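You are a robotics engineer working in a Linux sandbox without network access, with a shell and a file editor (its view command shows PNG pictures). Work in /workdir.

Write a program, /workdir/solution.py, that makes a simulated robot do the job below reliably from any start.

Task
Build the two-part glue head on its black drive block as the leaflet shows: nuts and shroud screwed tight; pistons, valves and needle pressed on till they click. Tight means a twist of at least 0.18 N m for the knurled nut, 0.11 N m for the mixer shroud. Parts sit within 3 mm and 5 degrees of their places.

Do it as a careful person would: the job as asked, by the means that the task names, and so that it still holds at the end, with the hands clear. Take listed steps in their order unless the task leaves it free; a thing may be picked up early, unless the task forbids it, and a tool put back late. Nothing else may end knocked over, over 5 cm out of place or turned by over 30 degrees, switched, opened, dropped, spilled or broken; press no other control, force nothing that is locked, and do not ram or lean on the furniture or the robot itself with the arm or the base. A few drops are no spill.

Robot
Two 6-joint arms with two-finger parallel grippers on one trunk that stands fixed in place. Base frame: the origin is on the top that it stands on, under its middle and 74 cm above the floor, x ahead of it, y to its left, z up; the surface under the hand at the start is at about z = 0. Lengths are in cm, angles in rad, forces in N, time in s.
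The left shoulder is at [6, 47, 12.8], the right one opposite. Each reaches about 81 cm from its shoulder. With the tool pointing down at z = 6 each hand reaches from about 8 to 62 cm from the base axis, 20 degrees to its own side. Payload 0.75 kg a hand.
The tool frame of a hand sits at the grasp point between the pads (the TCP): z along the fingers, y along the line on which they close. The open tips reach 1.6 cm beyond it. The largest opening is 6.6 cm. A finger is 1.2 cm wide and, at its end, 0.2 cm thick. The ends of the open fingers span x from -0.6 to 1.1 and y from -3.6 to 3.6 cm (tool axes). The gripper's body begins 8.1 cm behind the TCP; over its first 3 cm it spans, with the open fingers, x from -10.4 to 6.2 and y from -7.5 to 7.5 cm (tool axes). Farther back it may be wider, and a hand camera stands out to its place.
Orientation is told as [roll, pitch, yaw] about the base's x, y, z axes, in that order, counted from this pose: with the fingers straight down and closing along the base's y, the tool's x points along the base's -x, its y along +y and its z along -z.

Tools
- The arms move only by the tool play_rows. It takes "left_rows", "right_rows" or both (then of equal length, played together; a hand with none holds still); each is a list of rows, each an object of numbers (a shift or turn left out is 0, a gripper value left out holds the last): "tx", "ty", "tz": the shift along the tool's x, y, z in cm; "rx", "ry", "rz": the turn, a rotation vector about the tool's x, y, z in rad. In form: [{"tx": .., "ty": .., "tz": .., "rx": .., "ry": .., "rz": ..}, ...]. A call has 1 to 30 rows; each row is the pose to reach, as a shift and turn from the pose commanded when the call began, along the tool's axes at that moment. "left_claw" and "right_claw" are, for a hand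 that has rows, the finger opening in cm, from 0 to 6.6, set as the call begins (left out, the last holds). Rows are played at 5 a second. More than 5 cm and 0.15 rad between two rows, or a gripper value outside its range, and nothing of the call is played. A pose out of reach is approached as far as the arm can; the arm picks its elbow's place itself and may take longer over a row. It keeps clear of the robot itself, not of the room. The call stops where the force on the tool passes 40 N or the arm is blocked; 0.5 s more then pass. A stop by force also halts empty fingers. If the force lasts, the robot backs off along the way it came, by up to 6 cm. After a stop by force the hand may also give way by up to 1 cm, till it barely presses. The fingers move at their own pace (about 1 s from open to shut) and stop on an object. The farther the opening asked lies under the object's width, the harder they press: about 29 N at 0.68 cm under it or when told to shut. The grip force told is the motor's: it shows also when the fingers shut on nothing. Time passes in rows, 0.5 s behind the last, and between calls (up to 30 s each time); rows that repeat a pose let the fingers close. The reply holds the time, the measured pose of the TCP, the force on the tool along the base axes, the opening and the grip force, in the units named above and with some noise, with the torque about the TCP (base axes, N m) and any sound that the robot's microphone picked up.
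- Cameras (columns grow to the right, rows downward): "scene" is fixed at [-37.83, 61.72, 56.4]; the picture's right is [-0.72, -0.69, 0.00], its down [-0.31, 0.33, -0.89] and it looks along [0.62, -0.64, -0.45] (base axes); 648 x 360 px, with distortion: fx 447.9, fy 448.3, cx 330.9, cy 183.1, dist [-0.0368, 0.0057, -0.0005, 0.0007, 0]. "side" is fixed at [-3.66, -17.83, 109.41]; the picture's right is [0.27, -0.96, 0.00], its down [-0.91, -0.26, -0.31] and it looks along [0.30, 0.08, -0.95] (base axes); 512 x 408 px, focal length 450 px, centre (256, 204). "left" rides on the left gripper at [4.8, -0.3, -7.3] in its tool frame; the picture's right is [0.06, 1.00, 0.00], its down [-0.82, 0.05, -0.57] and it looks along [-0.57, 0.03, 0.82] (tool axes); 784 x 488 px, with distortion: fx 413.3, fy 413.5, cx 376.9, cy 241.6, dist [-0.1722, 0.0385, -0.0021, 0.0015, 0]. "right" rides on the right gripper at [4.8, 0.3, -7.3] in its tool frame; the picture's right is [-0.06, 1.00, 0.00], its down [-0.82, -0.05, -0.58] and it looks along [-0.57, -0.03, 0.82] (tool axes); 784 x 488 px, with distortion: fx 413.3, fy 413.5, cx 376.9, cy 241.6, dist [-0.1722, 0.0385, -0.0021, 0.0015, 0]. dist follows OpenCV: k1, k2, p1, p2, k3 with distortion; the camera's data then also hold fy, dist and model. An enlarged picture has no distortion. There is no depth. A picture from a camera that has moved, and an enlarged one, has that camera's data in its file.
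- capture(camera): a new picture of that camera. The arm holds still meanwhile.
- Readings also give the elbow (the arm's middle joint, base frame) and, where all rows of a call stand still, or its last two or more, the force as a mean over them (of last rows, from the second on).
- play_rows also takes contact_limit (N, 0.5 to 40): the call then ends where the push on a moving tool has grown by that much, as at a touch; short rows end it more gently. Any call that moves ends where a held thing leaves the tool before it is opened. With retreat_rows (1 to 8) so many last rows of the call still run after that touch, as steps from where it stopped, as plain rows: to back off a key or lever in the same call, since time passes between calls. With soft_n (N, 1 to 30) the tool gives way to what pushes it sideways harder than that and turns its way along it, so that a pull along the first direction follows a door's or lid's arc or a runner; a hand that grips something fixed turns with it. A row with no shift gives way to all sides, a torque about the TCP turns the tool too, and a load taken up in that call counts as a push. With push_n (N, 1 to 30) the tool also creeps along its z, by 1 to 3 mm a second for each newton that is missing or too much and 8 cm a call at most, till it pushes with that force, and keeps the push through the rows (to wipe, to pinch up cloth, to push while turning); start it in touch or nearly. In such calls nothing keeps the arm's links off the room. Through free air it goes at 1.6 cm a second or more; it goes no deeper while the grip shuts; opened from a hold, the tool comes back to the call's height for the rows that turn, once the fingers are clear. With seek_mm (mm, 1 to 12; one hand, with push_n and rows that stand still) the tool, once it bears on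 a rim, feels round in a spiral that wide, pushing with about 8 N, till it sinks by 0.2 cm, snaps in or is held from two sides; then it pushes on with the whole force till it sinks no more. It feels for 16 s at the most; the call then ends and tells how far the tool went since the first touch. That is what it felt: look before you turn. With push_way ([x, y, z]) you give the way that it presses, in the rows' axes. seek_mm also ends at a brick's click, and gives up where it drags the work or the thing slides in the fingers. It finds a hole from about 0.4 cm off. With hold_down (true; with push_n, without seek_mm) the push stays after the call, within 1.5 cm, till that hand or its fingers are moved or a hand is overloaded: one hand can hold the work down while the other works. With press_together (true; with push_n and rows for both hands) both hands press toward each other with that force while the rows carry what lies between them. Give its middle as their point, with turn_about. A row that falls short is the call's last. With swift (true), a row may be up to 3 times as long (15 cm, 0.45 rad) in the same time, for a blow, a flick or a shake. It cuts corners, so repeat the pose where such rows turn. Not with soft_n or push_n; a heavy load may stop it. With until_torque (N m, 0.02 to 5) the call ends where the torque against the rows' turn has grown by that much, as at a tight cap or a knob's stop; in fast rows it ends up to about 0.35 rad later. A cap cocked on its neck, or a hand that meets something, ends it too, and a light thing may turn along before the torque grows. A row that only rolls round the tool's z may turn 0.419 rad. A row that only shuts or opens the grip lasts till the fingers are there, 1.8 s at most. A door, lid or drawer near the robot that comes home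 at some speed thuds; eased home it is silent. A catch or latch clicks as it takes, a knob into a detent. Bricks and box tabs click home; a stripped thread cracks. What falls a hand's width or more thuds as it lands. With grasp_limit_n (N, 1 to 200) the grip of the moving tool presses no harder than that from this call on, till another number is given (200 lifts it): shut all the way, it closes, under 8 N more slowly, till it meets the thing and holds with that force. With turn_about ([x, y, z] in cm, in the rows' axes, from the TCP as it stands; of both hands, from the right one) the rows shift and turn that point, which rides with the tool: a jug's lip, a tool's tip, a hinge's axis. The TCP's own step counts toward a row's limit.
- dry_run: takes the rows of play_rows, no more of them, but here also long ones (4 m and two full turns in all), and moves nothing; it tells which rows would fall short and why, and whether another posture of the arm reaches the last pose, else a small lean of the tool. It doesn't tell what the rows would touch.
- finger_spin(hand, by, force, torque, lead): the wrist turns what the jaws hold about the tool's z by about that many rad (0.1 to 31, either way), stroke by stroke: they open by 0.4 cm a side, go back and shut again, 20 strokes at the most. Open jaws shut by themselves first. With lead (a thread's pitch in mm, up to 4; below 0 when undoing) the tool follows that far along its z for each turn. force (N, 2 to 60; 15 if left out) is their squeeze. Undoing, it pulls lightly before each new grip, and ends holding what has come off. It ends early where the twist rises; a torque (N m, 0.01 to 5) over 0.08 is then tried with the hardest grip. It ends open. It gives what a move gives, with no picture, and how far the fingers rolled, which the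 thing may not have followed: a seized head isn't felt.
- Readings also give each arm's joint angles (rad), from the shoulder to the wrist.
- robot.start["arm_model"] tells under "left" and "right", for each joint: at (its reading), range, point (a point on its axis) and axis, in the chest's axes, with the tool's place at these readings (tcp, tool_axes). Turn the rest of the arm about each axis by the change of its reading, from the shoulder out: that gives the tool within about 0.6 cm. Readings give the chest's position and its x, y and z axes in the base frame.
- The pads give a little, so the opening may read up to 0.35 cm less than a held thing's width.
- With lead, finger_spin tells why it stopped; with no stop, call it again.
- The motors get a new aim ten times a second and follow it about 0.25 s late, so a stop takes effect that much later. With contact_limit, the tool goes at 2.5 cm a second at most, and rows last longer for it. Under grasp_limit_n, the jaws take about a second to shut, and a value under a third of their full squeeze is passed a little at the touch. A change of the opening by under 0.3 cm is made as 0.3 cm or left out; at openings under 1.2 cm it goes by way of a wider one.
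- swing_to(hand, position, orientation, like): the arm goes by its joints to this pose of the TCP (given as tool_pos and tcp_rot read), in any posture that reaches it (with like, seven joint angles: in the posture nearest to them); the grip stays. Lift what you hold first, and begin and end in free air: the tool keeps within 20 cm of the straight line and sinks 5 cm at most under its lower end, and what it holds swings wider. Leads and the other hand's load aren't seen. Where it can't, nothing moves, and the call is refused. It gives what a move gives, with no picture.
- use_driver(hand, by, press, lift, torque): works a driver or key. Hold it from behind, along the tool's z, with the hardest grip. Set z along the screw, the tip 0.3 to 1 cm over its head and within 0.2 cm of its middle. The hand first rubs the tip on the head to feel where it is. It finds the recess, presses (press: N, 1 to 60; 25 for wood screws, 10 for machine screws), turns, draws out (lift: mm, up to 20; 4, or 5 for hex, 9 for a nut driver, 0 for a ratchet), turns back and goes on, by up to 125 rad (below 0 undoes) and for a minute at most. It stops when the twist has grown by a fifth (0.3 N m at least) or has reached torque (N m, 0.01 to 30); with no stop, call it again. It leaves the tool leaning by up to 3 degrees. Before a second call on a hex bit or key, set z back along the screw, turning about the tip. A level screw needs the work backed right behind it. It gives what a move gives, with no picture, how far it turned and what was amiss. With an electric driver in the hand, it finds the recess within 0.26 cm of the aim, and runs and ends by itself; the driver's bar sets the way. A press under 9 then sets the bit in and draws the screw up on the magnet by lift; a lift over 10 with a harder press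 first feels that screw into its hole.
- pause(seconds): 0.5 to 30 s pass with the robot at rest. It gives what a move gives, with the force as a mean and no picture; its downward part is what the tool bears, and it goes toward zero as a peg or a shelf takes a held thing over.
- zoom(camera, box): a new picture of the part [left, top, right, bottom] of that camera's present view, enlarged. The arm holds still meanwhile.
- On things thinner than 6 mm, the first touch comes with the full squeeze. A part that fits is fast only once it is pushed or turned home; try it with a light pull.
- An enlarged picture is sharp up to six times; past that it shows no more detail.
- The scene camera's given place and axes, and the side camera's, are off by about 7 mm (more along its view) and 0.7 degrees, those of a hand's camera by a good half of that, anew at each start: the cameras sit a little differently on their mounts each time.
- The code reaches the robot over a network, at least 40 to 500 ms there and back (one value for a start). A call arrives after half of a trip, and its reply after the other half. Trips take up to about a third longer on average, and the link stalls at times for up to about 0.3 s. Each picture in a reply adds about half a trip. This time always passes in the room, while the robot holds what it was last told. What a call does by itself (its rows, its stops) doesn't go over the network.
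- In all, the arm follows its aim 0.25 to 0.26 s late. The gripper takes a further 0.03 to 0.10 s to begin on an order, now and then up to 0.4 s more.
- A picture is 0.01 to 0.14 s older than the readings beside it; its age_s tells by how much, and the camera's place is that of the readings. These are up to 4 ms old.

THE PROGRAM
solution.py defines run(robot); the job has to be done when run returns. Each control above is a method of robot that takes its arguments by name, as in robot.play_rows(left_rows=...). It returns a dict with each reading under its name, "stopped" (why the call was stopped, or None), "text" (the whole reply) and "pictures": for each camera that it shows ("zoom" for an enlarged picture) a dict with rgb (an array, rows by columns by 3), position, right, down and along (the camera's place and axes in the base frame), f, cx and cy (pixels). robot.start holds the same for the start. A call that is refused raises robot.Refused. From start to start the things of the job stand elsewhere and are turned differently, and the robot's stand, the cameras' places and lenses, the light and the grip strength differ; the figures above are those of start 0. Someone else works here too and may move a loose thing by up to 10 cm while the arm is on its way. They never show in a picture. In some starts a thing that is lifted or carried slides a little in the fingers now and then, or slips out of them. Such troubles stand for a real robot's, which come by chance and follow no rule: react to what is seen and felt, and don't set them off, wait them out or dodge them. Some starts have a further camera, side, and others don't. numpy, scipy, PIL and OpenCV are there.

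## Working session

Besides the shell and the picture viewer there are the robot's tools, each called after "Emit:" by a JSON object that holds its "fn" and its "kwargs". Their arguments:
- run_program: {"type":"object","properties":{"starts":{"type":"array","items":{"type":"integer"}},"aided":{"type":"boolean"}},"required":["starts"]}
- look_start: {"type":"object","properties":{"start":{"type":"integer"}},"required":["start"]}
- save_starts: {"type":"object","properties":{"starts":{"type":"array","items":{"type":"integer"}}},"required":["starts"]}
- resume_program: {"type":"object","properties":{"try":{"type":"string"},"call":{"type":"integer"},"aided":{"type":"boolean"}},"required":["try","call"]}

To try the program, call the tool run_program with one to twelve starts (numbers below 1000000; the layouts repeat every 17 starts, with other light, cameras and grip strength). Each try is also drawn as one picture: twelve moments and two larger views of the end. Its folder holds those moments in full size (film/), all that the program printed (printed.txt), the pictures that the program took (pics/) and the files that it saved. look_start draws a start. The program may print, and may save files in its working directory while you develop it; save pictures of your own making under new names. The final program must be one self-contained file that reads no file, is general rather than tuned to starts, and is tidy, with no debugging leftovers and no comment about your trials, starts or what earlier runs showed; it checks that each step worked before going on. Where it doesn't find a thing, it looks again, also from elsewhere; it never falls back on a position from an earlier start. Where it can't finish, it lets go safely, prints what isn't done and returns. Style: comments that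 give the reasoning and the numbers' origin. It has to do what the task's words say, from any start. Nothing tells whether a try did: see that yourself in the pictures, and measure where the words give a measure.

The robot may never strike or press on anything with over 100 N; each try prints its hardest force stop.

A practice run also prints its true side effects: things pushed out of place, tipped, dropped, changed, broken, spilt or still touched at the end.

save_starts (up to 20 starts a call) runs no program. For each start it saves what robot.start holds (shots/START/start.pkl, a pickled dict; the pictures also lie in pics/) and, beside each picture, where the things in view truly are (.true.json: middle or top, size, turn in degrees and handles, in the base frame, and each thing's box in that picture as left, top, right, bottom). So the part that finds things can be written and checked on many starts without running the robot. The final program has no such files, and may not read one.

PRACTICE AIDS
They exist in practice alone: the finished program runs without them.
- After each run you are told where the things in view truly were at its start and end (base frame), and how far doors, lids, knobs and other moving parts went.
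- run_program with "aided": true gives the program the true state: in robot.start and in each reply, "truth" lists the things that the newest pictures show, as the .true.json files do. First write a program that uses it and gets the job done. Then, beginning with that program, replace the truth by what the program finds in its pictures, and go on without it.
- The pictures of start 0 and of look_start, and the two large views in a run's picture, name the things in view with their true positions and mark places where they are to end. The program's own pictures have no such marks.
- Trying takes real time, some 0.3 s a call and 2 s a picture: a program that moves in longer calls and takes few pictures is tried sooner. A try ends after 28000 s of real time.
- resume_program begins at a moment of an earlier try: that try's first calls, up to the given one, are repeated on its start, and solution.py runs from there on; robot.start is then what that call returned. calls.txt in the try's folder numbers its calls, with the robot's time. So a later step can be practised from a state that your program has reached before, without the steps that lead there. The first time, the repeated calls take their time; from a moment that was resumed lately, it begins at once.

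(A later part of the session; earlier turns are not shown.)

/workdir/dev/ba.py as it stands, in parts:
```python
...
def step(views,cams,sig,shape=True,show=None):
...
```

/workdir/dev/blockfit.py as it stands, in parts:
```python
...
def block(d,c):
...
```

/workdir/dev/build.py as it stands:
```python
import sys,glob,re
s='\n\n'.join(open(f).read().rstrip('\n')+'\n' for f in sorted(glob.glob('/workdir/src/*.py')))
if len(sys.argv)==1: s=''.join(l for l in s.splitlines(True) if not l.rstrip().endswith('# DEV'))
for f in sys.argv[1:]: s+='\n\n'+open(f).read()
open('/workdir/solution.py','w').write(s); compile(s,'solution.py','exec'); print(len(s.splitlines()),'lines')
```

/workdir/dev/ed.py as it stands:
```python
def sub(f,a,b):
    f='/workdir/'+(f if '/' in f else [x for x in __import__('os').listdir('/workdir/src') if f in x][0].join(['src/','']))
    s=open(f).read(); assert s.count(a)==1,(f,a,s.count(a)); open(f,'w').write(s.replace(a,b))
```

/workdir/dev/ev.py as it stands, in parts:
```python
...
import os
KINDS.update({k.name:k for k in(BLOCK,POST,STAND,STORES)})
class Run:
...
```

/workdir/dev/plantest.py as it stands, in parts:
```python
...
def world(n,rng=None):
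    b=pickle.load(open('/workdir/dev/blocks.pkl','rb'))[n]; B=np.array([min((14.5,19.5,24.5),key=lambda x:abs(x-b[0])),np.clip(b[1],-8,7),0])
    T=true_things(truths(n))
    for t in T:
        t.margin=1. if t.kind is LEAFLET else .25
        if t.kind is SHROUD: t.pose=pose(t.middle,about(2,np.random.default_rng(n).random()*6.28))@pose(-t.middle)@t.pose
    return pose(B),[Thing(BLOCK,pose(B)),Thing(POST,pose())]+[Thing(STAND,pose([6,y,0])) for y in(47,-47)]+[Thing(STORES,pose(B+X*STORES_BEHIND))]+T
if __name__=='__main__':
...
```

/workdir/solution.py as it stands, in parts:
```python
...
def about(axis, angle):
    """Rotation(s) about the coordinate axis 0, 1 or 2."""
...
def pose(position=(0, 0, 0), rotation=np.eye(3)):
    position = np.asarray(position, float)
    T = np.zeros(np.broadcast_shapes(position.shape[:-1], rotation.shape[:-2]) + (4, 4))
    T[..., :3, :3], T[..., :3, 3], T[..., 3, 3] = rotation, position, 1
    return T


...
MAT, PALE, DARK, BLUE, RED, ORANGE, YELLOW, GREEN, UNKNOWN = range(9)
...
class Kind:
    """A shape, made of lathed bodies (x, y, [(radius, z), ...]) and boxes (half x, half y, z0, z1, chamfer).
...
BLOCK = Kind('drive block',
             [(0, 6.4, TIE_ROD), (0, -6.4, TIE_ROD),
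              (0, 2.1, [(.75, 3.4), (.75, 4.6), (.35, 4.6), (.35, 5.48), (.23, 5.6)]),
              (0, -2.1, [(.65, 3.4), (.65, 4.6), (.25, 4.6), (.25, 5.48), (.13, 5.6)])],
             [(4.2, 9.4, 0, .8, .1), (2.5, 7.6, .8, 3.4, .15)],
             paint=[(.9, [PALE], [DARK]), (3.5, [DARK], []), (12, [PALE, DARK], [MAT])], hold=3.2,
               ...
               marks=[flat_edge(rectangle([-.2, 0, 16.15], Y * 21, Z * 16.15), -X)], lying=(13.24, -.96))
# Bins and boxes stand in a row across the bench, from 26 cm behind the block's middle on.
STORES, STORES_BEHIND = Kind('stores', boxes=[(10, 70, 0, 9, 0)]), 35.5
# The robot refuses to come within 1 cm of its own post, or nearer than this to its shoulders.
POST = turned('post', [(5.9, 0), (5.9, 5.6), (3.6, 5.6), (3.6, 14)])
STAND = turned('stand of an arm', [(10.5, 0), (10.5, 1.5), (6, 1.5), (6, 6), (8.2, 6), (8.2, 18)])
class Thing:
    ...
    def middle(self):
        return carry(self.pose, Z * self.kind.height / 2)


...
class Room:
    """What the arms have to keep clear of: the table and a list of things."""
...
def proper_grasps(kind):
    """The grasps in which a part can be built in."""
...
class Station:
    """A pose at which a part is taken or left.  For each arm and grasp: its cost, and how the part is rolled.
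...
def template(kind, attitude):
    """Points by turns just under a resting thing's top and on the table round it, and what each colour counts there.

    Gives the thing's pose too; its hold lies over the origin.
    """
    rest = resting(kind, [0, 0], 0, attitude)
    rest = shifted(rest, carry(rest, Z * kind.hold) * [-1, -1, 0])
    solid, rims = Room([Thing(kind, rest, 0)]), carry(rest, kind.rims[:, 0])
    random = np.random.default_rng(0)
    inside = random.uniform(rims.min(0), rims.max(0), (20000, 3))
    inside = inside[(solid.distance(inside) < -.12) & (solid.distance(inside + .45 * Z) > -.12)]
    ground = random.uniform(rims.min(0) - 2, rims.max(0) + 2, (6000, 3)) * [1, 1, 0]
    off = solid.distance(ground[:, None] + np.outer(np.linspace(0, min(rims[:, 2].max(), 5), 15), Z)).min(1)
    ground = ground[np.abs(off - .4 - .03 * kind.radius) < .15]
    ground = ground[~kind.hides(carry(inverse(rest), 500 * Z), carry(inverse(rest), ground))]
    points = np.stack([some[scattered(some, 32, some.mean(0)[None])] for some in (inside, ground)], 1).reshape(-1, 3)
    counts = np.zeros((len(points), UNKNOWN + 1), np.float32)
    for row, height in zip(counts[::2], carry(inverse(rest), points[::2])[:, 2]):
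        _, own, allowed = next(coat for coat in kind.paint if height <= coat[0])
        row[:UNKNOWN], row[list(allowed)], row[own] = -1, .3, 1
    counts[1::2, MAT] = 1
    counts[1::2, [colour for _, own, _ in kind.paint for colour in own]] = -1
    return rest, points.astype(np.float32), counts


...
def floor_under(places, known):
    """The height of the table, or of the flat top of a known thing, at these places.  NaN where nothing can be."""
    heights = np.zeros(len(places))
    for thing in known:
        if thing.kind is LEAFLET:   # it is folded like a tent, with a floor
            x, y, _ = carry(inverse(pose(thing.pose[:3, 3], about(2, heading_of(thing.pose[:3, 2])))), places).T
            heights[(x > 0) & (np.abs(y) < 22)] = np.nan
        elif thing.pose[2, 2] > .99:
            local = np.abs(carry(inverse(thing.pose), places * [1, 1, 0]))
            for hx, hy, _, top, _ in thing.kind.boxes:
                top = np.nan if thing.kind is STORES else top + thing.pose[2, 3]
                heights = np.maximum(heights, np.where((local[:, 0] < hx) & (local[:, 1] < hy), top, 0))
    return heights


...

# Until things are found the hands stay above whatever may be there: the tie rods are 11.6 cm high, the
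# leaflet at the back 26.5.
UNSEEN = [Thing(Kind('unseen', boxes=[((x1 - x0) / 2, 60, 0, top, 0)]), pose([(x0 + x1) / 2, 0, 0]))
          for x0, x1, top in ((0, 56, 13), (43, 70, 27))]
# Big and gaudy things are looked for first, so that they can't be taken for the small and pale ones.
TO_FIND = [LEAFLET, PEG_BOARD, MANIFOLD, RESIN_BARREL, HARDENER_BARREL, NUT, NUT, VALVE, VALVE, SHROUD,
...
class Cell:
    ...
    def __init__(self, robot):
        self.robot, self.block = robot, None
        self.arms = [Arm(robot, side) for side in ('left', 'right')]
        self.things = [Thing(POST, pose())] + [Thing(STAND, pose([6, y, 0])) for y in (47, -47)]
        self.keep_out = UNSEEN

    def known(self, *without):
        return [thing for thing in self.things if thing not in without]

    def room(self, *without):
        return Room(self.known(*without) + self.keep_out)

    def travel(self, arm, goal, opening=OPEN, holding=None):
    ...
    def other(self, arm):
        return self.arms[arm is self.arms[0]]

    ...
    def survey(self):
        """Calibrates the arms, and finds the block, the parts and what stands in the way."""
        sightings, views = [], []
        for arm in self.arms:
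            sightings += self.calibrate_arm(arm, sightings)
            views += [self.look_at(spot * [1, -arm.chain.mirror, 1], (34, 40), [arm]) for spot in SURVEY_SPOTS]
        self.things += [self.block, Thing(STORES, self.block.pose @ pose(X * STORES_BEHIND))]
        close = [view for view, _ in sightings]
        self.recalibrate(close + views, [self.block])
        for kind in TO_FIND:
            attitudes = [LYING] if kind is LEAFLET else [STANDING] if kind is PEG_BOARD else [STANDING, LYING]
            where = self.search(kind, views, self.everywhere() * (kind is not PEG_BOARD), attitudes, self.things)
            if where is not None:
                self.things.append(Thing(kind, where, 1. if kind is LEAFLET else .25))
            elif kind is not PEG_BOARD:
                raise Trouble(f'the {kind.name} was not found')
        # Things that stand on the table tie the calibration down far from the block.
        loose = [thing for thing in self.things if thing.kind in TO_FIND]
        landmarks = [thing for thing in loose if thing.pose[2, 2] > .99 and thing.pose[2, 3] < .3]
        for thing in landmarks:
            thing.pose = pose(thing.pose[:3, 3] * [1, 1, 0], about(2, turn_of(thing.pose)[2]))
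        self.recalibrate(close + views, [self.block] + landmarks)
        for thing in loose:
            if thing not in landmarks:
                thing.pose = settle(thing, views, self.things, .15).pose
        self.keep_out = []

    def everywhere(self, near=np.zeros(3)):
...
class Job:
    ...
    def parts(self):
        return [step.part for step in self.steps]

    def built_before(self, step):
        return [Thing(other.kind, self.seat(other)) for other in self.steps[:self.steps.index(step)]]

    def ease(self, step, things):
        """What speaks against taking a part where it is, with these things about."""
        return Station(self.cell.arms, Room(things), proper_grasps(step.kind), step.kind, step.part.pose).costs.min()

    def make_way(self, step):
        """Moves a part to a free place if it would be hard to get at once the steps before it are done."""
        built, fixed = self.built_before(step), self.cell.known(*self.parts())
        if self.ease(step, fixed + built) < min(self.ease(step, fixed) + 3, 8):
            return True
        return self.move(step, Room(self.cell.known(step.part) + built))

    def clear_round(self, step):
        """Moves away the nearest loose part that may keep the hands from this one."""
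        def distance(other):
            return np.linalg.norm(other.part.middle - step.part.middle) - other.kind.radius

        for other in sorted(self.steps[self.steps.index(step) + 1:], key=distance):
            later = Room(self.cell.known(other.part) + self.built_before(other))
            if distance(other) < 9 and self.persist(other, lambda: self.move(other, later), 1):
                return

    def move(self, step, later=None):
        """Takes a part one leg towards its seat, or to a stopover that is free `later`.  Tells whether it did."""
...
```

View /workdir/runs/028_start14/pics/000_side.png

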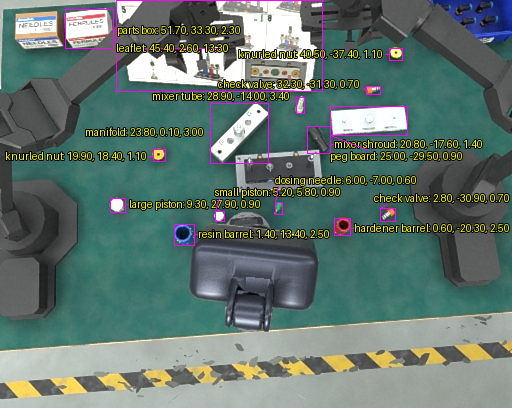

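View /workdir/runs/028_start14/pics/000_right.png

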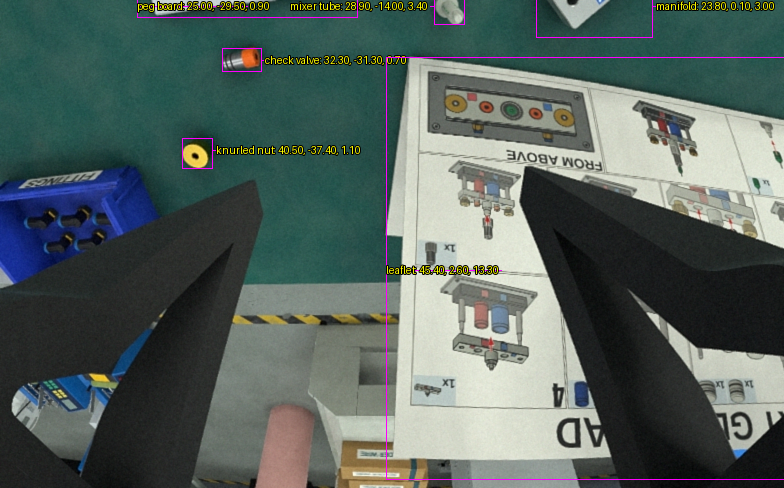

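```bash
cd /workdir/dev && cat > t1.py <<'E'
from ed import sub
sub('30_things',"# Bins and boxes stand in a row across the bench, from 26 cm behind the block's middle on.\nSTORES, STORES_BEHIND = Kind('stores', boxes=[(10, 70, 0, 9, 0)]), 35.5\n","")
sub('56_find',"""                top = np.nan if thing.kind is STORES else top + thing.pose[2, 3]
                heights = np.maximum(heights, np.where((local[:, 0] < hx) & (local[:, 1] < hy), top, 0))""","""                heights = np.maximum(heights, (local[:, 0] < hx) * (local[:, 1] < hy) * (top + thing.pose[2, 3]))""")
sub('56_find',"NaN where nothing can be.","NaN inside the leaflet.")
sub('56_find',"    counts[1::2, [colour for _, own, _ in kind.paint for colour in own]] = -1\n","    counts[1::2, [BLUE] + [colour for _, own, _ in kind.paint for colour in own]] = -1   # blue: it is on a bin\n")
sub('60_cell',"""# Until things are found the hands stay above whatever may be there: the tie rods are 11.6 cm high, the
# leaflet at the back 26.5.
UNSEEN = [Thing(Kind('unseen', boxes=[((x1 - x0) / 2, 60, 0, top, 0)]), pose([(x0 + x1) / 2, 0, 0]))
          for x0, x1, top in ((0, 56, 13), (43, 70, 27))]
""","""def slab(x0, x1, top):
    return Thing(Kind('slab', boxes=[((x1 - x0) / 2, 60, 0, top, 0)]), pose([(x0 + x1) / 2, 0, 0]))


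# Until things are found the hands stay above whatever may be there: the tie rods are 11.6 cm high, the
# leaflet at the back 26.5.
UNSEEN = [slab(0, 56, 13), slab(43, 70, 27)]
""")
sub('60_cell',"        self.things += [self.block, Thing(STORES, self.block.pose @ pose(X * STORES_BEHIND))]\n","        self.things.append(self.block)\n")
sub('60_cell',"        self.keep_out = []\n","        self.surveyed = True\n")
sub('60_cell',"        self.keep_out = UNSEEN\n","        self.surveyed = False\n")
sub('60_cell',"""    def room(self, *without):
        return Room(self.known(*without) + self.keep_out)
""","""    def room(self, *without, also=()):
        \"\"\"Bins and boxes may stand from 26 cm behind the block on, though not where a part lies.\"\"\"
        if not self.surveyed:
            return Room(self.known(*without) + UNSEEN)
        front = max([self.block.pose[0, 3] + 25.5] + [thing.middle[0] + 3 for thing in self.things if thing.kind.width])
        return Room([*self.known(*without), *also, slab(front, 70, 9)])
""")
sub('80_job',"""    def ease(self, step, things):
        \"\"\"What speaks against taking a part where it is, with these things about.\"\"\"
        return Station(self.cell.arms, Room(things), proper_grasps(step.kind), step.kind, step.part.pose).costs.min()

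""","")
sub('80_job',"""        built, fixed = self.built_before(step), self.cell.known(*self.parts())
        if self.ease(step, fixed + built) < min(self.ease(step, fixed) + 3, 8):
            return True
        return self.move(step, Room(self.cell.known(step.part) + built))
""","""        cell, built = self.cell, self.built_before(step)
        then, bare = (Station(cell.arms, cell.room(*self.parts(), also=things), proper_grasps(step.kind), step.kind,
                              step.part.pose).costs.min() for things in (built, []))
        return then < min(bare + 3, 8) or self.move(step, cell.room(step.part, also=built))
""")
sub('80_job',"later = Room(self.cell.known(other.part) + self.built_before(other))","later = self.cell.room(other.part, also=self.built_before(other))")
sub('dev/plantest.py',"+[Thing(STORES,pose(B+X*STORES_BEHIND))]+T","+[slab(max([B[0]+25.5]+[t.middle[0]+3 for t in T if t.kind.width]),70,9)]+T")
sub('dev/ev.py',"(BLOCK,POST,STAND,STORES)","(BLOCK,POST,STAND)")
E
python3 t1.py; cd ..; python3 dev/build.py exp/dev.py; cd dev; OMP_NUM_THREADS=1 python3 plantest.py all 14 10 ; OMP_NUM_THREADS=1 python3 ft.py '026_start12 027_start6 027_start11' tube; OMP_NUM_THREADS=1 python3 ft.py '026_start12 027_start6' small; python3 -m pyflakes ../solution.py 2>&1 | head
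```

```text
2031 lines
14 23s EARLY valv:R90*(1.5,3.0)~ EARLY need:R-116*(4.0,1.4)~ pist:L24(0.9,1.3) pist:L35(1.6,1.7) barr:L45(0.4,1.6) barr:R45(0.4,2.2) mani:R12(0.4,0.3) nut:L24(0.6,0.7) nut:R12(0.7,0.6) valv:R45(1.9,0.4)>R12(0.3,5.4) valv:R35(2.0,0.3)>R12(0.3,4.0) tube:R12(0.2,0.3) shro:R-68(1.0,1.3) need:L68(2.6,2.4)
10 16s pist:L0(0.7,0.6) pist:L24(1.8,0.9) barr:L0(0.2,1.4) barr:L12(0.3,1.4) mani:L0(0.6,0.7) nut:L24(0.7,0.6) nut:R0(0.5,0.6) valv:L45(5.3,0.3)>L0(0.3,0.8) valv:R35(2.0,0.4)>L0(0.3,0.8) tube:L0(0.8,0.2) shro:R112(0.8,0.8)~R45(1.3,1.3) need:R68(2.8,2.4)
026_start12 15 tube 1.14/0.83
027_start11 15 tube 0.86/0.57
/027_start6 15 tube 1.08/0.47
026_start12 15 sma 1.16/0.00
/027_start6 15 sma 1.07/0.00
python3.13: No module named pyflakes
```

Emit:
{"fn": "run_program", "kwargs": {"starts": [13,14,15,16,2,5,12,6,8,9,10,11], "aided": true}}

```text
start 13: the program ran to its end; ended at 710 s after 229 calls; force stops 0; side effects: none; picture: runs/029_start13/film.png
truly, at the start (base frame, cm): resin barrel middle [35.0, 8.5, 2.5], turned -143.0 degrees; hardener barrel middle [26.3, -18.5, 2.5], turned -72.0 degrees; manifold middle [29.3, 36.3, 3.0], turned 86.0 degrees; mixer tube middle [14.3, -16.2, 3.4], turned -161.0 degrees; large piston middle [44.7, 20.9, 0.9], turned -40.0 degrees; small piston middle [7.9, -28.5, 0.9], turned 98.0 degrees; knurled nut middle [8.3, 20.6, 1.1], turned 169.0 degrees; check valve middle [22.5, 8.2, 0.7], turned 43.0 degrees; knurled nut middle [34.8, -6.2, 1.1], turned 26.0 degrees; check valve middle [9.2, -14.9, 0.7], turned -68.0 degrees; mixer shroud middle [19.4, -36.3, 1.4], turned -85.0 degrees; dosing needle middle [39.4, -0.7, 0.6], turned 95.0 degrees; peg board middle [35.0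, -24.5, 0.9], turned -90.0 degrees; leaflet middle [56.2, -8.7, 13.3], turned -96.0 degrees
truly, at the end (base frame, cm): resin barrel middle [35.0, 8.5, 2.5], turned -143.0 degrees; hardener barrel middle [26.3, -18.5, 2.5], turned -72.0 degrees; manifold middle [29.3, 36.3, 3.0], turned 86.0 degrees; mixer tube middle [14.3, -16.2, 3.4], turned -161.0 degrees; large piston middle [24.5, -0.9, 5.5], turned -85.0 degrees; small piston middle [7.9, -28.5, 0.9], turned 98.0 degrees; knurled nut middle [8.3, 20.6, 1.1], turned 169.0 degrees; check valve middle [23.6, 15.0, 0.8], turned -36.0 degrees; knurled nut middle [34.8, -6.2, 1.1], turned 26.0 degrees; check valve middle [9.2, -14.9, 0.7], turned -68.0 degrees; mixer shroud middle [19.4, -36.3, 1.4], turned -85.0 degrees; dosing needle middle [39.4, -0.7, 0.6], turned 95.0 degrees; peg board middle [35.0, -24.5, 0.9], turned -90.0 degrees; parts box middle [61.7, 38.3, 2.3], turned -87.0 degrees; parts box middle [62.1, 49.8, 2.3], turned -90.0 degrees
done 1 calls 229 cpu 145 ~~~~^^
  File "solution.py", line 1955, in build
    raise Trouble(f'{step.kind.name}: {self.why}')
                                       ^^^^^^^^
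AttributeError: 'Job' object has no attribute 'why'

start 14: the program ran to its end; ended at 459 s after 177 calls; force stops 0; side effects: none; picture: runs/029_start14/film.png
truly, at the start (base frame, cm): resin barrel middle [1.4, 13.4, 2.5], turned 157.0 degrees; hardener barrel middle [0.6, -20.3, 2.5], turned 143.0 degrees; manifold middle [23.8, 0.1, 3.0], turned 133.0 degrees; mixer tube middle [28.9, -14.0, 3.4], turned -21.0 degrees; large piston middle [9.3, 27.9, 0.9], turned -46.0 degrees; small piston middle [5.2, 5.8, 0.9], turned -114.0 degrees; knurled nut middle [19.9, 18.4, 1.1], turned 147.0 degrees; check valve middle [2.8, -30.9, 0.7], turned 124.0 degrees; knurled nut middle [40.5, -37.4, 1.1], turned 87.0 degrees; check valve middle [32.3, -31.3, 0.7], turned -84.0 degrees; mixer shroud middle [20.8, -17.6, 1.4], turned -77.0 degrees; dosing needle middle [6.0, -7.0, 0.6], turned -30.0 degrees; leaflet middle [45.4, 2.6, 13.3], turned -98.0 degrees; peg board middle [25.0, -29.5, 0.9], turned -90.0 degrees; parts box middle [51.7, 33.3, 2.3], turned -87.0 degrees
truly, at the end (base frame, cm): resin barrel middle [1.4, 13.4, 2.5], turned 157.0 degrees; hardener barrel middle [0.6, -20.3, 2.5], turned 143.0 degrees; manifold middle [23.8, 0.1, 3.0], turned 133.0 degrees; mixer tube middle [28.9, -14.0, 3.4], turned -21.0 degrees; large piston middle [9.3, 27.9, 0.9], turned -46.0 degrees; small piston middle [5.2, 5.8, 0.9], turned -114.0 degrees; knurled nut middle [19.9, 18.4, 1.1], turned 147.0 degrees; check valve middle [13.5, -25.6, 0.8], turned -155.0 degrees; knurled nut middle [40.5, -37.4, 1.1], turned 87.0 degrees; check valve middle [32.3, -31.3, 0.7], turned -84.0 degrees; mixer shroud middle [20.8, -17.6, 1.4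], turned -77.0 degrees; dosing needle middle [28.0, 10.6, 0.6], turned -36.0 degrees; peg board middle [25.0, -29.5, 0.9], turned -90.0 degrees; parts box middle [52.1, 44.8, 2.3], turned -90.0 degrees; push fitting middle [47.1, -55.3, 1.8], turned -89.0 degrees; parts box middle [51.7, 33.3, 2.3], turned -87.0 degrees
Stopped: large piston: the hand was stopped on its way.
Not done: large piston, small piston, resin barrel, hardener barrel, manifold, knurled nut, knurled nut, check valve, check valve, mixer tube, mixer shroud, dosing needle
done 0 calls 177 cpu 123 122:the hand was stopped on its |123:the hand was stopped on its |136:the hand was stopped on its |142:the hand was stopped on its |147:the hand was stopped on its |162:the hand was stopped on its |163:the hand was stopped on its

start 15: the program ran to its end; ended at 958 s after 604 calls; force stops 0; side effects: none; picture: runs/029_start15/film.png
truly, at the start (base frame, cm): resin barrel middle [31.5, 15.0, 2.5], turned -67.0 degrees; hardener barrel middle [35.9, -6.5, 2.5], turned 169.0 degrees; manifold middle [15.2, 6.6, 3.0], turned -97.0 degrees; mixer tube middle [41.6, -17.1, 3.4], turned 142.0 degrees; large piston middle [35.2, 20.4, 0.9], turned -178.0 degrees; small piston middle [37.8, 5.6, 0.9], turned -81.0 degrees; knurled nut middle [11.4, 27.7, 1.1], turned 133.0 degrees; check valve middle [18.2, -6.1, 0.7], turned 45.0 degrees; knurled nut middle [27.4, -17.5, 1.1], turned -42.0 degrees; check valve middle [36.9, -11.7, 0.7], turned -106.0 degrees; mixer shroud middle [26.5, -27.1, 1.4], turned 34.0 degrees; dosing needle middle [20.1, -16.3, 0.6], turned 137.0 degrees; leaflet middle [53.4, 7.7, 13.3], turned -85.0 degrees; peg board middle [35.0, -24.5, 0.9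], turned -90.0 degrees
truly, at the end (base frame, cm): resin barrel middle [24.5, -0.9, 5.9], turned -91.0 degrees; hardener barrel middle [24.5, -5.1, 5.9], turned 168.0 degrees; manifold middle [24.5, -3.0, 10.9], turned -90.0 degrees; mixer tube middle [24.5, -3.0, 16.4], turned 165.0 degrees; large piston middle [24.5, -0.9, 5.5], turned 156.0 degrees; small piston middle [24.5, -5.1, 5.5], turned -102.0 degrees; knurled nut middle [24.5, 3.4, 11.5], turned 81.0 degrees; check valve middle [24.5, -0.1, 10.7], turned 103.0 degrees; knurled nut middle [24.5, -9.4, 11.5], turned -60.0 degrees; check valve middle [24.5, -5.9, 10.7], turned 88.0 degrees; mixer shroud middle [24.5, -3.0, 15.0], turned -80.0 degrees; dosing needle middle [24.5, -3.0, 20.3], turned -25.0 degrees; peg board middle [35.0, -24.5, 0.9], turned -90.0 degrees; push fitting middle [57.1, -45.3, 1.8], turned -94.0 degrees; push fitting middle [57.1, -50.3, 1.8], turned -89.0 degrees; spare fitting bin middle [59.0, -50.0, 3.5], turned -88.0 degrees
done 12 calls 604 cpu 52 437:it is not where it was

start 16: the program ran to its end; ended at 556 s after 180 calls; force stops 0; side effects: none; picture: runs/029_start16/film.png
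truly, at the start (base frame, cm): resin barrel middle [39.1, -10.0, 2.5], turned 65.0 degrees; hardener barrel middle [16.3, -31.6, 2.5], turned 179.0 degrees; manifold middle [3.6, 24.2, 3.0], turned -79.0 degrees; mixer tube middle [15.0, -21.3, 3.4], turned -110.0 degrees; large piston middle [6.5, -8.2, 0.9], turned -104.0 degrees; small piston middle [21.5, -38.0, 0.9], turned -94.0 degrees; knurled nut middle [30.9, 27.7, 1.1], turned 118.0 degrees; check valve middle [34.2, -2.5, 0.7], turned 32.0 degrees; knurled nut middle [28.1, -38.7, 1.1], turned -95.0 degrees; check valve middle [32.8, -11.5, 0.7], turned -156.0 degrees; mixer shroud middle [46.6, -26.5, 1.4], turned 8.0 degrees; dosing needle middle [36.7, -18.2, 0.8], turned -78.0 degrees; peg board middle [32.8, -22.9, 0.9], turned -90.0 degrees; leaflet middle [54.9, -1.1, 13.3], turned -85.0 degrees; push fitting middle [57.1, -45.3, 1.8], turned -94.0 degrees
truly, at the end (base frame, cm): resin barrel middle [39.1, -10.0, 2.5], turned 65.0 degrees; hardener barrel middle [16.3, -31.6, 2.5], turned 179.0 degrees; manifold middle [3.6, 24.2, 3.0], turned -79.0 degrees; mixer tube middle [15.0, -21.3, 3.4], turned -110.0 degrees; large piston middle [6.5, -8.2, 0.9], turned -104.0 degrees; small piston middle [21.5, -38.0, 0.9], turned -94.0 degrees; knurled nut middle [30.9, 27.7, 1.1], turned 118.0 degrees; check valve middle [34.2, -2.5, 0.7], turned 32.0 degrees; knurled nut middle [28.1, -38.7, 1.1], turned -95.0 degrees; check valve middle [32.8, -11.5, 0.7], turned -156.0 degrees; mixer shroud middle [46.6, -26.5, 1.4], turned 8.0 degrees; dosing needle middle [36.7, -18.2, 0.8], turned -78.0 degrees; peg board middle [32.8, -22.9, 0.9], turned -90.0 degrees; parts box middle [61.7, 38.3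, 2.3], turned -87.0 degrees; parts box middle [62.1, 49.8, 2.3], turned -90.0 degrees
done 0 calls 180 cpu 113 ~~~~^^
  File "solution.py", line 1955, in build
    raise Trouble(f'{step.kind.name}: {self.why}')
                                       ^^^^^^^^
AttributeError: 'Job' object has no attribute 'why'

start 2: the program ran to its end; ended at 1310 s after 670 calls; force stops 0; side effects: none; picture: runs/029_start2/film.png
truly, at the start (base frame, cm): resin barrel middle [22.4, 39.5, 2.5], turned -178.0 degrees; hardener barrel middle [23.4, -16.4, 2.5], turned 121.0 degrees; manifold middle [29.1, 19.8, 3.0], turned -92.0 degrees; mixer tube middle [13.0, -18.7, 3.4], turned -12.0 degrees; large piston middle [12.3, 36.8, 0.9], turned -11.0 degrees; small piston middle [14.4, 23.5, 0.9], turned -82.0 degrees; knurled nut middle [0.4, 26.7, 1.1], turned 15.0 degrees; check valve middle [23.3, -24.5, 0.7], turned 109.0 degrees; knurled nut middle [6.0, -31.6, 1.1], turned 118.0 degrees; check valve middle [13.6, 8.4, 0.7], turned -157.0 degrees; mixer shroud middle [26.7, 0.4, 1.4], turned 71.0 degrees; dosing needle middle [33.0, -2.0, 0.6], turned -102.0 degrees; push fitting middle [52.1, -45.3, 1.8], turned -89.0 degrees; push fitting middle [52.1, -50.4, 1.8], turned -92.0 degrees; leaflet middle [49.0, 9.8, 13.3], turned -97.0 degrees; push fitting middle [52.1, -40.3, 1.8], turned -94.0 degrees
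truly, at the end (base frame, cm): resin barrel middle [19.5, 4.1, 5.9], turned 136.0 degrees; hardener barrel middle [19.5, -0.1, 5.9], turned -1.0 degrees; manifold middle [19.5, 2.0, 10.9], turned -90.0 degrees; mixer tube middle [19.5, 2.0, 16.4], turned -73.0 degrees; large piston middle [19.5, 4.1, 5.5], turned 112.0 degrees; small piston middle [19.5, -0.1, 5.5], turned -70.0 degrees; knurled nut middle [19.5, 8.4, 11.5], turned -44.0 degrees; check valve middle [19.5, -0.9, 10.7], turned 59.0 degrees; knurled nut middle [19.5, -4.4, 11.5], turned 105.0 degrees; check valve middle [19.5, 4.9, 10.7], turned -114.0 degrees; mixer shroud middle [19.5, 2.0, 15.0], turned 134.0 degrees; dosing needle middle [19.5, 2.0, 20.3], turned -2.0 degrees; push fitting middle [52.1, -40.3, 1.8], turned -94.0 degrees; push fitting middle [52.1, -45.3, 1.8], turned -89.0 degrees; push fitting middle [52.1, -50.4, 1.8], turned -92.0 degrees; spare fitting bin middle [54.0, -45.0, 3.5], turned -88.0 degrees
done 12 calls 670 cpu 69 90:the hand met something|93:the hand met something|94:the hand was stopped on its |134:it did not go in|146:it did not go in|161:it did not go in|177:it did not go in|190:it does not go in|585:it is not where it was

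start 5: the program ran to its end; ended at 291 s after 124 calls; force stops 0; side effects: none; picture: runs/029_start5/film.png
truly, at the start (base frame, cm): resin barrel middle [5.9, 21.3, 2.5], turned 38.0 degrees; hardener barrel middle [12.2, -18.4, 2.5], turned 14.0 degrees; manifold middle [26.8, 34.4, 3.0], turned -75.0 degrees; mixer tube middle [34.5, 27.4, 3.4], turned 147.0 degrees; large piston middle [15.5, 8.2, 0.9], turned -49.0 degrees; small piston middle [33.5, -7.2, 0.9], turned -23.0 degrees; knurled nut middle [32.7, 21.8, 1.1], turned 138.0 degrees; check valve middle [13.5, 1.0, 0.7], turned -47.0 degrees; knurled nut middle [33.2, -19.4, 1.1], turned -28.0 degrees; check valve middle [18.2, -5.7, 0.7], turned 118.0 degrees; mixer shroud middle [30.9, -28.2, 1.4], turned 23.0 degrees; dosing needle middle [35.1, 10.5, 0.6], turned 42.0 degrees; push fitting middle [57.1, -45.4, 1.8], turned -92.0 degrees; push fitting middle [57.1, -40.3, 1.8], turned -89.0 degrees; push fitting middle [57.1, -35.3, 1.8], turned -94.0 degrees; spare fitting bin middle [59.0, -40.0, 3.5], turned -88.0 degrees
truly, at the end (base frame, cm): resin barrel middle [5.9, 21.3, 2.5], turned 38.0 degrees; hardener barrel middle [12.2, -18.4, 2.5], turned 14.0 degrees; manifold middle [26.8, 34.4, 3.0], turned -75.0 degrees; mixer tube middle [34.5, 27.4, 3.4], turned 147.0 degrees; large piston middle [15.5, 8.2, 0.9], turned -49.0 degrees; small piston middle [33.5, -7.2, 0.9], turned -23.0 degrees; knurled nut middle [32.7, 21.8, 1.1], turned 138.0 degrees; check valve middle [13.5, 1.0, 0.7], turned -47.0 degrees; knurled nut middle [33.2, -19.4, 1.1], turned -28.0 degrees; check valve middle [18.2, -5.7, 0.7], turned 118.0 degrees; mixer shroud middle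 [30.9, -28.2, 1.4], turned 23.0 degrees; dosing needle middle [35.1, 10.5, 0.6], turned 42.0 degrees; peg board middle [26.2, -17.1, 0.9], turned -92.0 degrees; push fitting middle [57.1, -40.3, 1.8], turned -89.0 degrees; push fitting middle [57.1, -45.4, 1.8], turned -92.0 degrees; push fitting middle [57.1, -35.3, 1.8], turned -94.0 degrees
Stopped: the mixer shroud was not found.
Not done: large piston, small piston, resin barrel, hardener barrel, manifold, knurled nut, knurled nut, check valve, check valve, mixer tube, mixer shroud, dosing needle
done 0 calls 124 cpu 99

start 12: the program ran to its end; ended at 518 s after 172 calls; force stops 0; side effects: none; picture: runs/029_start12/film.png
truly, at the start (base frame, cm): resin barrel middle [33.2, 22.5, 2.5], turned -103.0 degrees; hardener barrel middle [0.1, -22.1, 2.5], turned 147.0 degrees; manifold middle [24.5, 27.6, 3.0], turned -98.0 degrees; mixer tube middle [35.5, 5.6, 3.4], turned 52.0 degrees; large piston middle [35.4, 15.2, 0.9], turned 18.0 degrees; small piston middle [10.5, -8.8, 0.9], turned -90.0 degrees; knurled nut middle [14.9, 17.5, 1.1], turned 117.0 degrees; check valve middle [31.7, -6.2, 0.7], turned -122.0 degrees; knurled nut middle [7.6, -13.3, 1.1], turned -65.0 degrees; check valve middle [11.8, -22.9, 0.7], turned -151.0 degrees; mixer shroud middle [22.1, -35.3, 1.4], turned -85.0 degrees; dosing needle middle [16.3, -15.3, 0.6], turned -31.0 degrees; peg board middle [30.0, -19.5, 0.9], turned -90.0 degrees; leaflet middle [50.0, 14.3, 13.3], turned -89.0 degrees; push fitting middle [52.1, -40.3, 1.8], turned -94.0 degrees; push fitting middle [55.8, -39.8, 1.8], turned -85.0 degrees
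truly, at the end (base frame, cm): resin barrel middle [33.2, 22.5, 2.5], turned -103.0 degrees; hardener barrel middle [0.1, -22.1, 2.5], turned 147.0 degrees; manifold middle [24.5, 27.6, 3.0], turned -98.0 degrees; mixer tube middle [35.5, 5.6, 3.4], turned 52.0 degrees; large piston middle [19.5, 4.1, 5.5], turned 4.0 degrees; small piston middle [10.5, -8.8, 0.9], turned -90.0 degrees; knurled nut middle [14.9, 17.5, 1.1], turned 117.0 degrees; check valve middle [31.7, -6.2, 0.7], turned -122.0 degrees; knurled nut middle [7.6, -13.3, 1.1], turned -65.0 degrees; check valve middle [11.8, -22.9, 0.7], turned -151.0 degrees; mixer shroud middle [22.1, -35.3, 1.4], turned -85.0 degrees; dosing needle middle [16.3, -15.3, 0.6], turned -31.0 degrees; peg board middle [30.0, -19.5, 0.9], turned -90.0 degrees; parts box middle [56.7, 43.3, 2.3], turned -87.0 degrees; leaflet middle [50.0, 14.3, 13.3], turned -89.0 degrees; parts box middle [57.1, 54.8, 2.3], turned -90.0 degrees
done 1 calls 172 cpu 110 ~~~~^^
  File "solution.py", line 1955, in build
    raise Trouble(f'{step.kind.name}: {self.why}')
                                       ^^^^^^^^
AttributeError: 'Job' object has no attribute 'why'

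start 6: the program ran to its end; ended at 481 s after 160 calls; force stops 0; side effects: none; picture: runs/029_start6/film.png
truly, at the start (base frame, cm): resin barrel middle [15.7, 25.0, 2.5], turned -27.0 degrees; hardener barrel middle [37.7, -26.2, 2.5], turned 15.0 degrees; manifold middle [32.0, 20.5, 3.0], turned -111.0 degrees; mixer tube middle [32.2, 1.2, 3.4], turned -9.0 degrees; large piston middle [11.5, 17.3, 0.9], turned -115.0 degrees; small piston middle [8.8, -2.2, 0.9], turned 152.0 degrees; knurled nut middle [15.0, 7.9, 1.1], turned 82.0 degrees; check valve middle [27.9, -12.3, 0.7], turned -141.0 degrees; knurled nut middle [26.7, -44.5, 1.1], turned 102.0 degrees; check valve middle [35.9, -7.6, 0.7], turned -40.0 degrees; mixer shroud middle [33.8, -17.3, 1.4], turned 93.0 degrees; dosing needle middle [27.4, 3.8, 0.6], turned -154.0 degrees; leaflet middle [53.0, -5.0, 13.3], turned -90.0 degrees; peg board middle [30.0, -29.5, 0.9], turned -90.0 degrees; parts box middle [56.7, 33.3, 2.3], turned -87.0 degrees; parts box middle [57.1, 44.8, 2.3], turned -90.0 degrees
truly, at the end (base frame, cm): resin barrel middle [15.7, 25.0, 2.5], turned -27.0 degrees; hardener barrel middle [37.7, -26.2, 2.5], turned 15.0 degrees; manifold middle [32.0, 20.5, 3.0], turned -111.0 degrees; mixer tube middle [32.2, 1.2, 3.4], turned -9.0 degrees; large piston middle [11.5, 17.3, 0.9], turned -115.0 degrees; small piston middle [8.8, -2.2, 0.9], turned 152.0 degrees; knurled nut middle [15.0, 7.9, 1.1], turned 82.0 degrees; check valve middle [27.9, -12.3, 0.7], turned -141.0 degrees; knurled nut middle [26.7, -44.5, 1.1], turned 102.0 degrees; check valve middle [35.9, -7.6, 0.7], turned -40.0 degrees; mixer shroud middle [33.8, -17.3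, 1.4], turned 93.0 degrees; dosing needle middle [27.4, 3.8, 0.6], turned -154.0 degrees; peg board middle [30.0, -29.5, 0.9], turned -90.0 degrees; push fitting middle [52.1, -50.3, 1.8], turned -94.0 degrees; push fitting middle [52.1, -55.3, 1.8], turned -89.0 degrees; push fitting middle [55.8, -49.8, 1.8], turned -85.0 degrees
done 0 calls 160 cpu 123 ~~~~^^
  File "solution.py", line 1955, in build
    raise Trouble(f'{step.kind.name}: {self.why}')
                                       ^^^^^^^^
AttributeError: 'Job' object has no attribute 'why'

start 8: the program ran to its end; ended at 1182 s after 621 calls; force stops 0; side effects: none; picture: runs/029_start8/film.png
truly, at the start (base frame, cm): resin barrel middle [8.0, 22.5, 2.5], turned 108.0 degrees; hardener barrel middle [41.8, -33.3, 2.5], turned -11.0 degrees; manifold middle [29.3, 12.9, 3.0], turned -76.0 degrees; mixer tube middle [27.0, -37.4, 3.4], turned -107.0 degrees; large piston middle [20.2, 31.1, 0.9], turned 106.0 degrees; small piston middle [23.2, -17.7, 0.9], turned -170.0 degrees; knurled nut middle [3.9, 7.4, 1.1], turned 32.0 degrees; check valve middle [39.1, 12.0, 0.7], turned -170.0 degrees; knurled nut middle [14.9, -6.1, 1.1], turned -142.0 degrees; check valve middle [39.2, -2.3, 0.7], turned -111.0 degrees; mixer shroud middle [40.0, 3.0, 1.4], turned -165.0 degrees; dosing needle middle [5.8, -8.1, 0.6], turned 16.0 degrees; peg board middle [35.0, -24.5, 0.9], turned -90.0 degrees; leaflet middle [56.8, 4.0, 13.3], turned -86.0 degrees
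truly, at the end (base frame, cm): resin barrel middle [24.5, -0.9, 5.9], turned -153.0 degrees; hardener barrel middle [24.5, -5.1, 5.9], turned 35.0 degrees; manifold middle [24.5, -3.0, 10.9], turned -90.0 degrees; mixer tube middle [24.5, -3.0, 16.4], turned -58.0 degrees; large piston middle [24.5, -0.9, 5.5], turned 65.0 degrees; small piston middle [24.5, -5.1, 5.5], turned -147.0 degrees; knurled nut middle [24.5, 3.4, 11.5], turned -10.0 degrees; check valve middle [24.5, -0.1, 10.7], turned -112.0 degrees; knurled nut middle [24.5, -9.4, 11.5], turned 118.0 degrees; check valve middle [24.5, -5.9, 10.7], turned 146.0 degrees; mixer shroud middle [24.5, -3.0, 15.0], turned 35.0 degrees; dosing needle middle [24.5, -3.0, 20.3], turned 82.0 degrees; peg board middle [35.0, -24.5, 0.9], turned -90.0 degrees; push fitting middle [57.1, -45.3, 1.8], turned -94.0 degrees; push fitting middle [57.1, -50.3, 1.8], turned -89.0 degrees; push fitting middle [57.1, -55.4, 1.8], turned -92.0 degrees
done 12 calls 621 cpu 80 68:it is not where it was

start 9: the program ran to its end; ended at 462 s after 147 calls; force stops 0; side effects: none; picture: runs/029_start9/film.png
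truly, at the start (base frame, cm): resin barrel middle [4.5, 24.7, 2.5], turned -27.0 degrees; hardener barrel middle [29.7, 0.7, 2.5], turned 169.0 degrees; manifold middle [31.3, 11.9, 3.0], turned 73.0 degrees; mixer tube middle [16.3, -26.8, 3.4], turned 67.0 degrees; large piston middle [18.6, 25.9, 0.9], turned -33.0 degrees; small piston middle [11.5, -7.6, 0.9], turned -11.0 degrees; knurled nut middle [24.9, 24.3, 1.1], turned -56.0 degrees; check valve middle [14.9, -19.2, 0.7], turned 30.0 degrees; knurled nut middle [23.3, -18.8, 1.1], turned 132.0 degrees; check valve middle [2.0, -27.2, 0.7], turned -143.0 degrees; mixer shroud middle [22.5, -9.4, 1.7], turned -20.0 degrees; dosing needle middle [23.0, -23.3, 0.6], turned 155.0 degrees; peg board middle [30.0, -19.5, 0.9], turned -90.0 degrees; leaflet middle [50.2, -6.1, 13.3], turned -94.0 degrees; push fitting middle [52.1, -40.3, 1.8], turned -94.0 degrees; push fitting middle [55.8, -39.8, 1.8], turned -85.0 degrees
truly, at the end (base frame, cm): resin barrel middle [4.5, 24.7, 2.5], turned -27.0 degrees; hardener barrel middle [29.7, 0.7, 2.5], turned 169.0 degrees; manifold middle [31.3, 11.9, 3.0], turned 73.0 degrees; mixer tube middle [16.3, -26.8, 3.4], turned 67.0 degrees; large piston middle [18.6, 25.9, 0.9], turned -33.0 degrees; small piston middle [11.5, -7.6, 0.9], turned -11.0 degrees; knurled nut middle [24.9, 24.3, 1.1], turned -56.0 degrees; check valve middle [14.9, -19.2, 0.7], turned 30.0 degrees; knurled nut middle [23.3, -18.8, 1.1], turned 132.0 degrees; check valve middle [2.0, -27.2, 0.7], turned -143.0 degrees; mixer shroud middle [22.5, -9.4, 1.7], turned -20.0 degrees; dosing needle middle [23.0, -23.3, 0.6], turned 155.0 degrees; push fitting middle [52.1, -40.3, 1.8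], turned -94.0 degrees; push fitting middle [52.1, -45.3, 1.8], turned -89.0 degrees; push fitting middle [52.1, -50.4, 1.8], turned -92.0 degrees; spare fitting bin middle [54.0, -45.0, 3.5], turned -88.0 degrees
done 0 calls 147 cpu 108 ~~~~^^
  File "solution.py", line 1955, in build
    raise Trouble(f'{step.kind.name}: {self.why}')
                                       ^^^^^^^^
AttributeError: 'Job' object has no attribute 'why'

start 10: the program ran to its end; ended at 662 s after 265 calls; force stops 0; side effects: none; picture: runs/029_start10/film.png
truly, at the start (base frame, cm): resin barrel middle [33.8, 16.4, 2.5], turned -102.0 degrees; hardener barrel middle [38.9, 0.7, 2.5], turned -47.0 degrees; manifold middle [27.2, 38.7, 3.0], turned 29.0 degrees; mixer tube middle [24.6, -5.2, 3.4], turned -172.0 degrees; large piston middle [22.6, 29.0, 0.9], turned -36.0 degrees; small piston middle [9.4, 0.1, 0.9], turned 145.0 degrees; knurled nut middle [6.7, 31.7, 1.1], turned 18.0 degrees; check valve middle [19.7, -13.3, 0.7], turned 169.0 degrees; knurled nut middle [14.3, -28.0, 1.1], turned 56.0 degrees; check valve middle [38.8, 7.4, 0.7], turned -124.0 degrees; mixer shroud middle [43.1, -17.1, 1.4], turned -107.0 degrees; dosing needle middle [26.1, -18.3, 0.6], turned -105.0 degrees; peg board middle [35.0, -14.5, 0.9], turned -90.0 degrees; leaflet middle [55.3, 17.2, 13.3], turned -95.0 degrees
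truly, at the end (base frame, cm): resin barrel middle [33.8, 16.4, 2.5], turned -102.0 degrees; hardener barrel middle [38.9, 0.7, 2.5], turned -47.0 degrees; manifold middle [28.2, 43.8, 3.0], turned 30.0 degrees; mixer tube middle [24.6, -5.2, 3.4], turned -172.0 degrees; large piston middle [24.5, 9.1, 5.5], turned -118.0 degrees; small piston middle [9.4, 0.1, 0.9], turned 145.0 degrees; knurled nut middle [6.7, 31.7, 1.1], turned 18.0 degrees; check valve middle [19.7, -13.3, 0.7], turned 169.0 degrees; knurled nut middle [14.3, -28.0, 1.1], turned 56.0 degrees; check valve middle [38.8, 7.4, 0.7], turned -124.0 degrees; mixer shroud middle [43.1, -17.1, 1.4], turned -107.0 degrees; dosing needle middle [26.1, -18.3, 0.6], turned -105.0 degrees; push fitting middle [57.1, -40.3, 1.8], turned -89.0 degrees; push fitting middle [57.1, -45.4, 1.8], turned -92.0 degrees; push fitting middle [57.1, -35.3, 1.8], turned -94.0 degrees; peg board middle [35.0, -14.5, 0.9], turned -90.0 degrees
Stopped: small piston: it did not click.
Not done: small piston, resin barrel, hardener barrel, manifold, knurled nut, knurled nut, check valve, check valve, mixer tube, mixer shroud, dosing needle
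done 1 calls 265 cpu 132 135:it did not click|151:it did not click

start 11: the program ran to its end; ended at 1214 s after 692 calls; force stops 0; side effects: none; picture: runs/029_start11/film.png
truly, at the start (base frame, cm): resin barrel middle [28.1, 11.3, 2.5], turned -82.0 degrees; hardener barrel middle [29.6, -35.8, 2.5], turned -70.0 degrees; manifold middle [17.4, 29.8, 3.0], turned 147.0 degrees; mixer tube middle [36.3, -16.2, 4.2], turned 81.0 degrees; large piston middle [11.8, 19.8, 0.9], turned 21.0 degrees; small piston middle [32.2, 6.5, 0.9], turned 9.0 degrees; knurled nut middle [9.8, -8.2, 1.1], turned 39.0 degrees; check valve middle [12.8, 8.5, 0.7], turned -34.0 degrees; knurled nut middle [18.9, -45.4, 1.1], turned 92.0 degrees; check valve middle [21.6, -20.0, 0.7], turned -89.0 degrees; mixer shroud middle [23.0, -16.6, 1.4], turned -97.0 degrees; dosing needle middle [14.7, -25.6, 0.6], turned 32.0 degrees; peg board middle [34.9, -14.5, 0.9], turned -96.0 degrees; parts box middle [57.1, 49.8, 2.3], turned -90.0 degrees; parts box middle [56.7, 38.3, 2.3], turned -87.0 degrees; leaflet middle [50.3, -8.9, 13.3], turned -91.0 degrees
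truly, at the end (base frame, cm): resin barrel middle [19.5, -0.8, 5.9], turned -62.0 degrees; hardener barrel middle [19.5, -5.1, 5.9], turned -24.0 degrees; manifold middle [19.5, -3.0, 10.9], turned -90.0 degrees; mixer tube middle [19.5, -3.0, 16.4], turned 103.0 degrees; large piston middle [19.5, -0.9, 5.5], turned 24.0 degrees; small piston middle [19.5, -5.1, 5.5], turned 80.0 degrees; knurled nut middle [19.5, 3.4, 11.5], turned 77.0 degrees; check valve middle [19.5, -0.1, 10.7], turned 93.0 degrees; knurled nut middle [19.5, -9.4, 11.5], turned 131.0 degrees; check valve middle [19.5, -5.9, 10.7], turned 112.0 degrees; mixer shroud middle [19.5, -3.0, 15.0], turned -117.0 degrees; dosing needle middle [19.5, -3.0, 20.3], turned -7.0 degrees; push fitting middle [52.1, -45.3, 1.8], turned -94.0 degrees; push fitting middle [52.1, -50.3, 1.8], turned -89.0 degrees; spare fitting bin middle [54.0, -50.0, 3.5], turned -88.0 degrees; push fitting middle [52.1, -55.4, 1.8], turned -92.0 degrees
done 12 calls 692 cpu 78 86:it is not where it was|524:it did not click|543:it did not click
```

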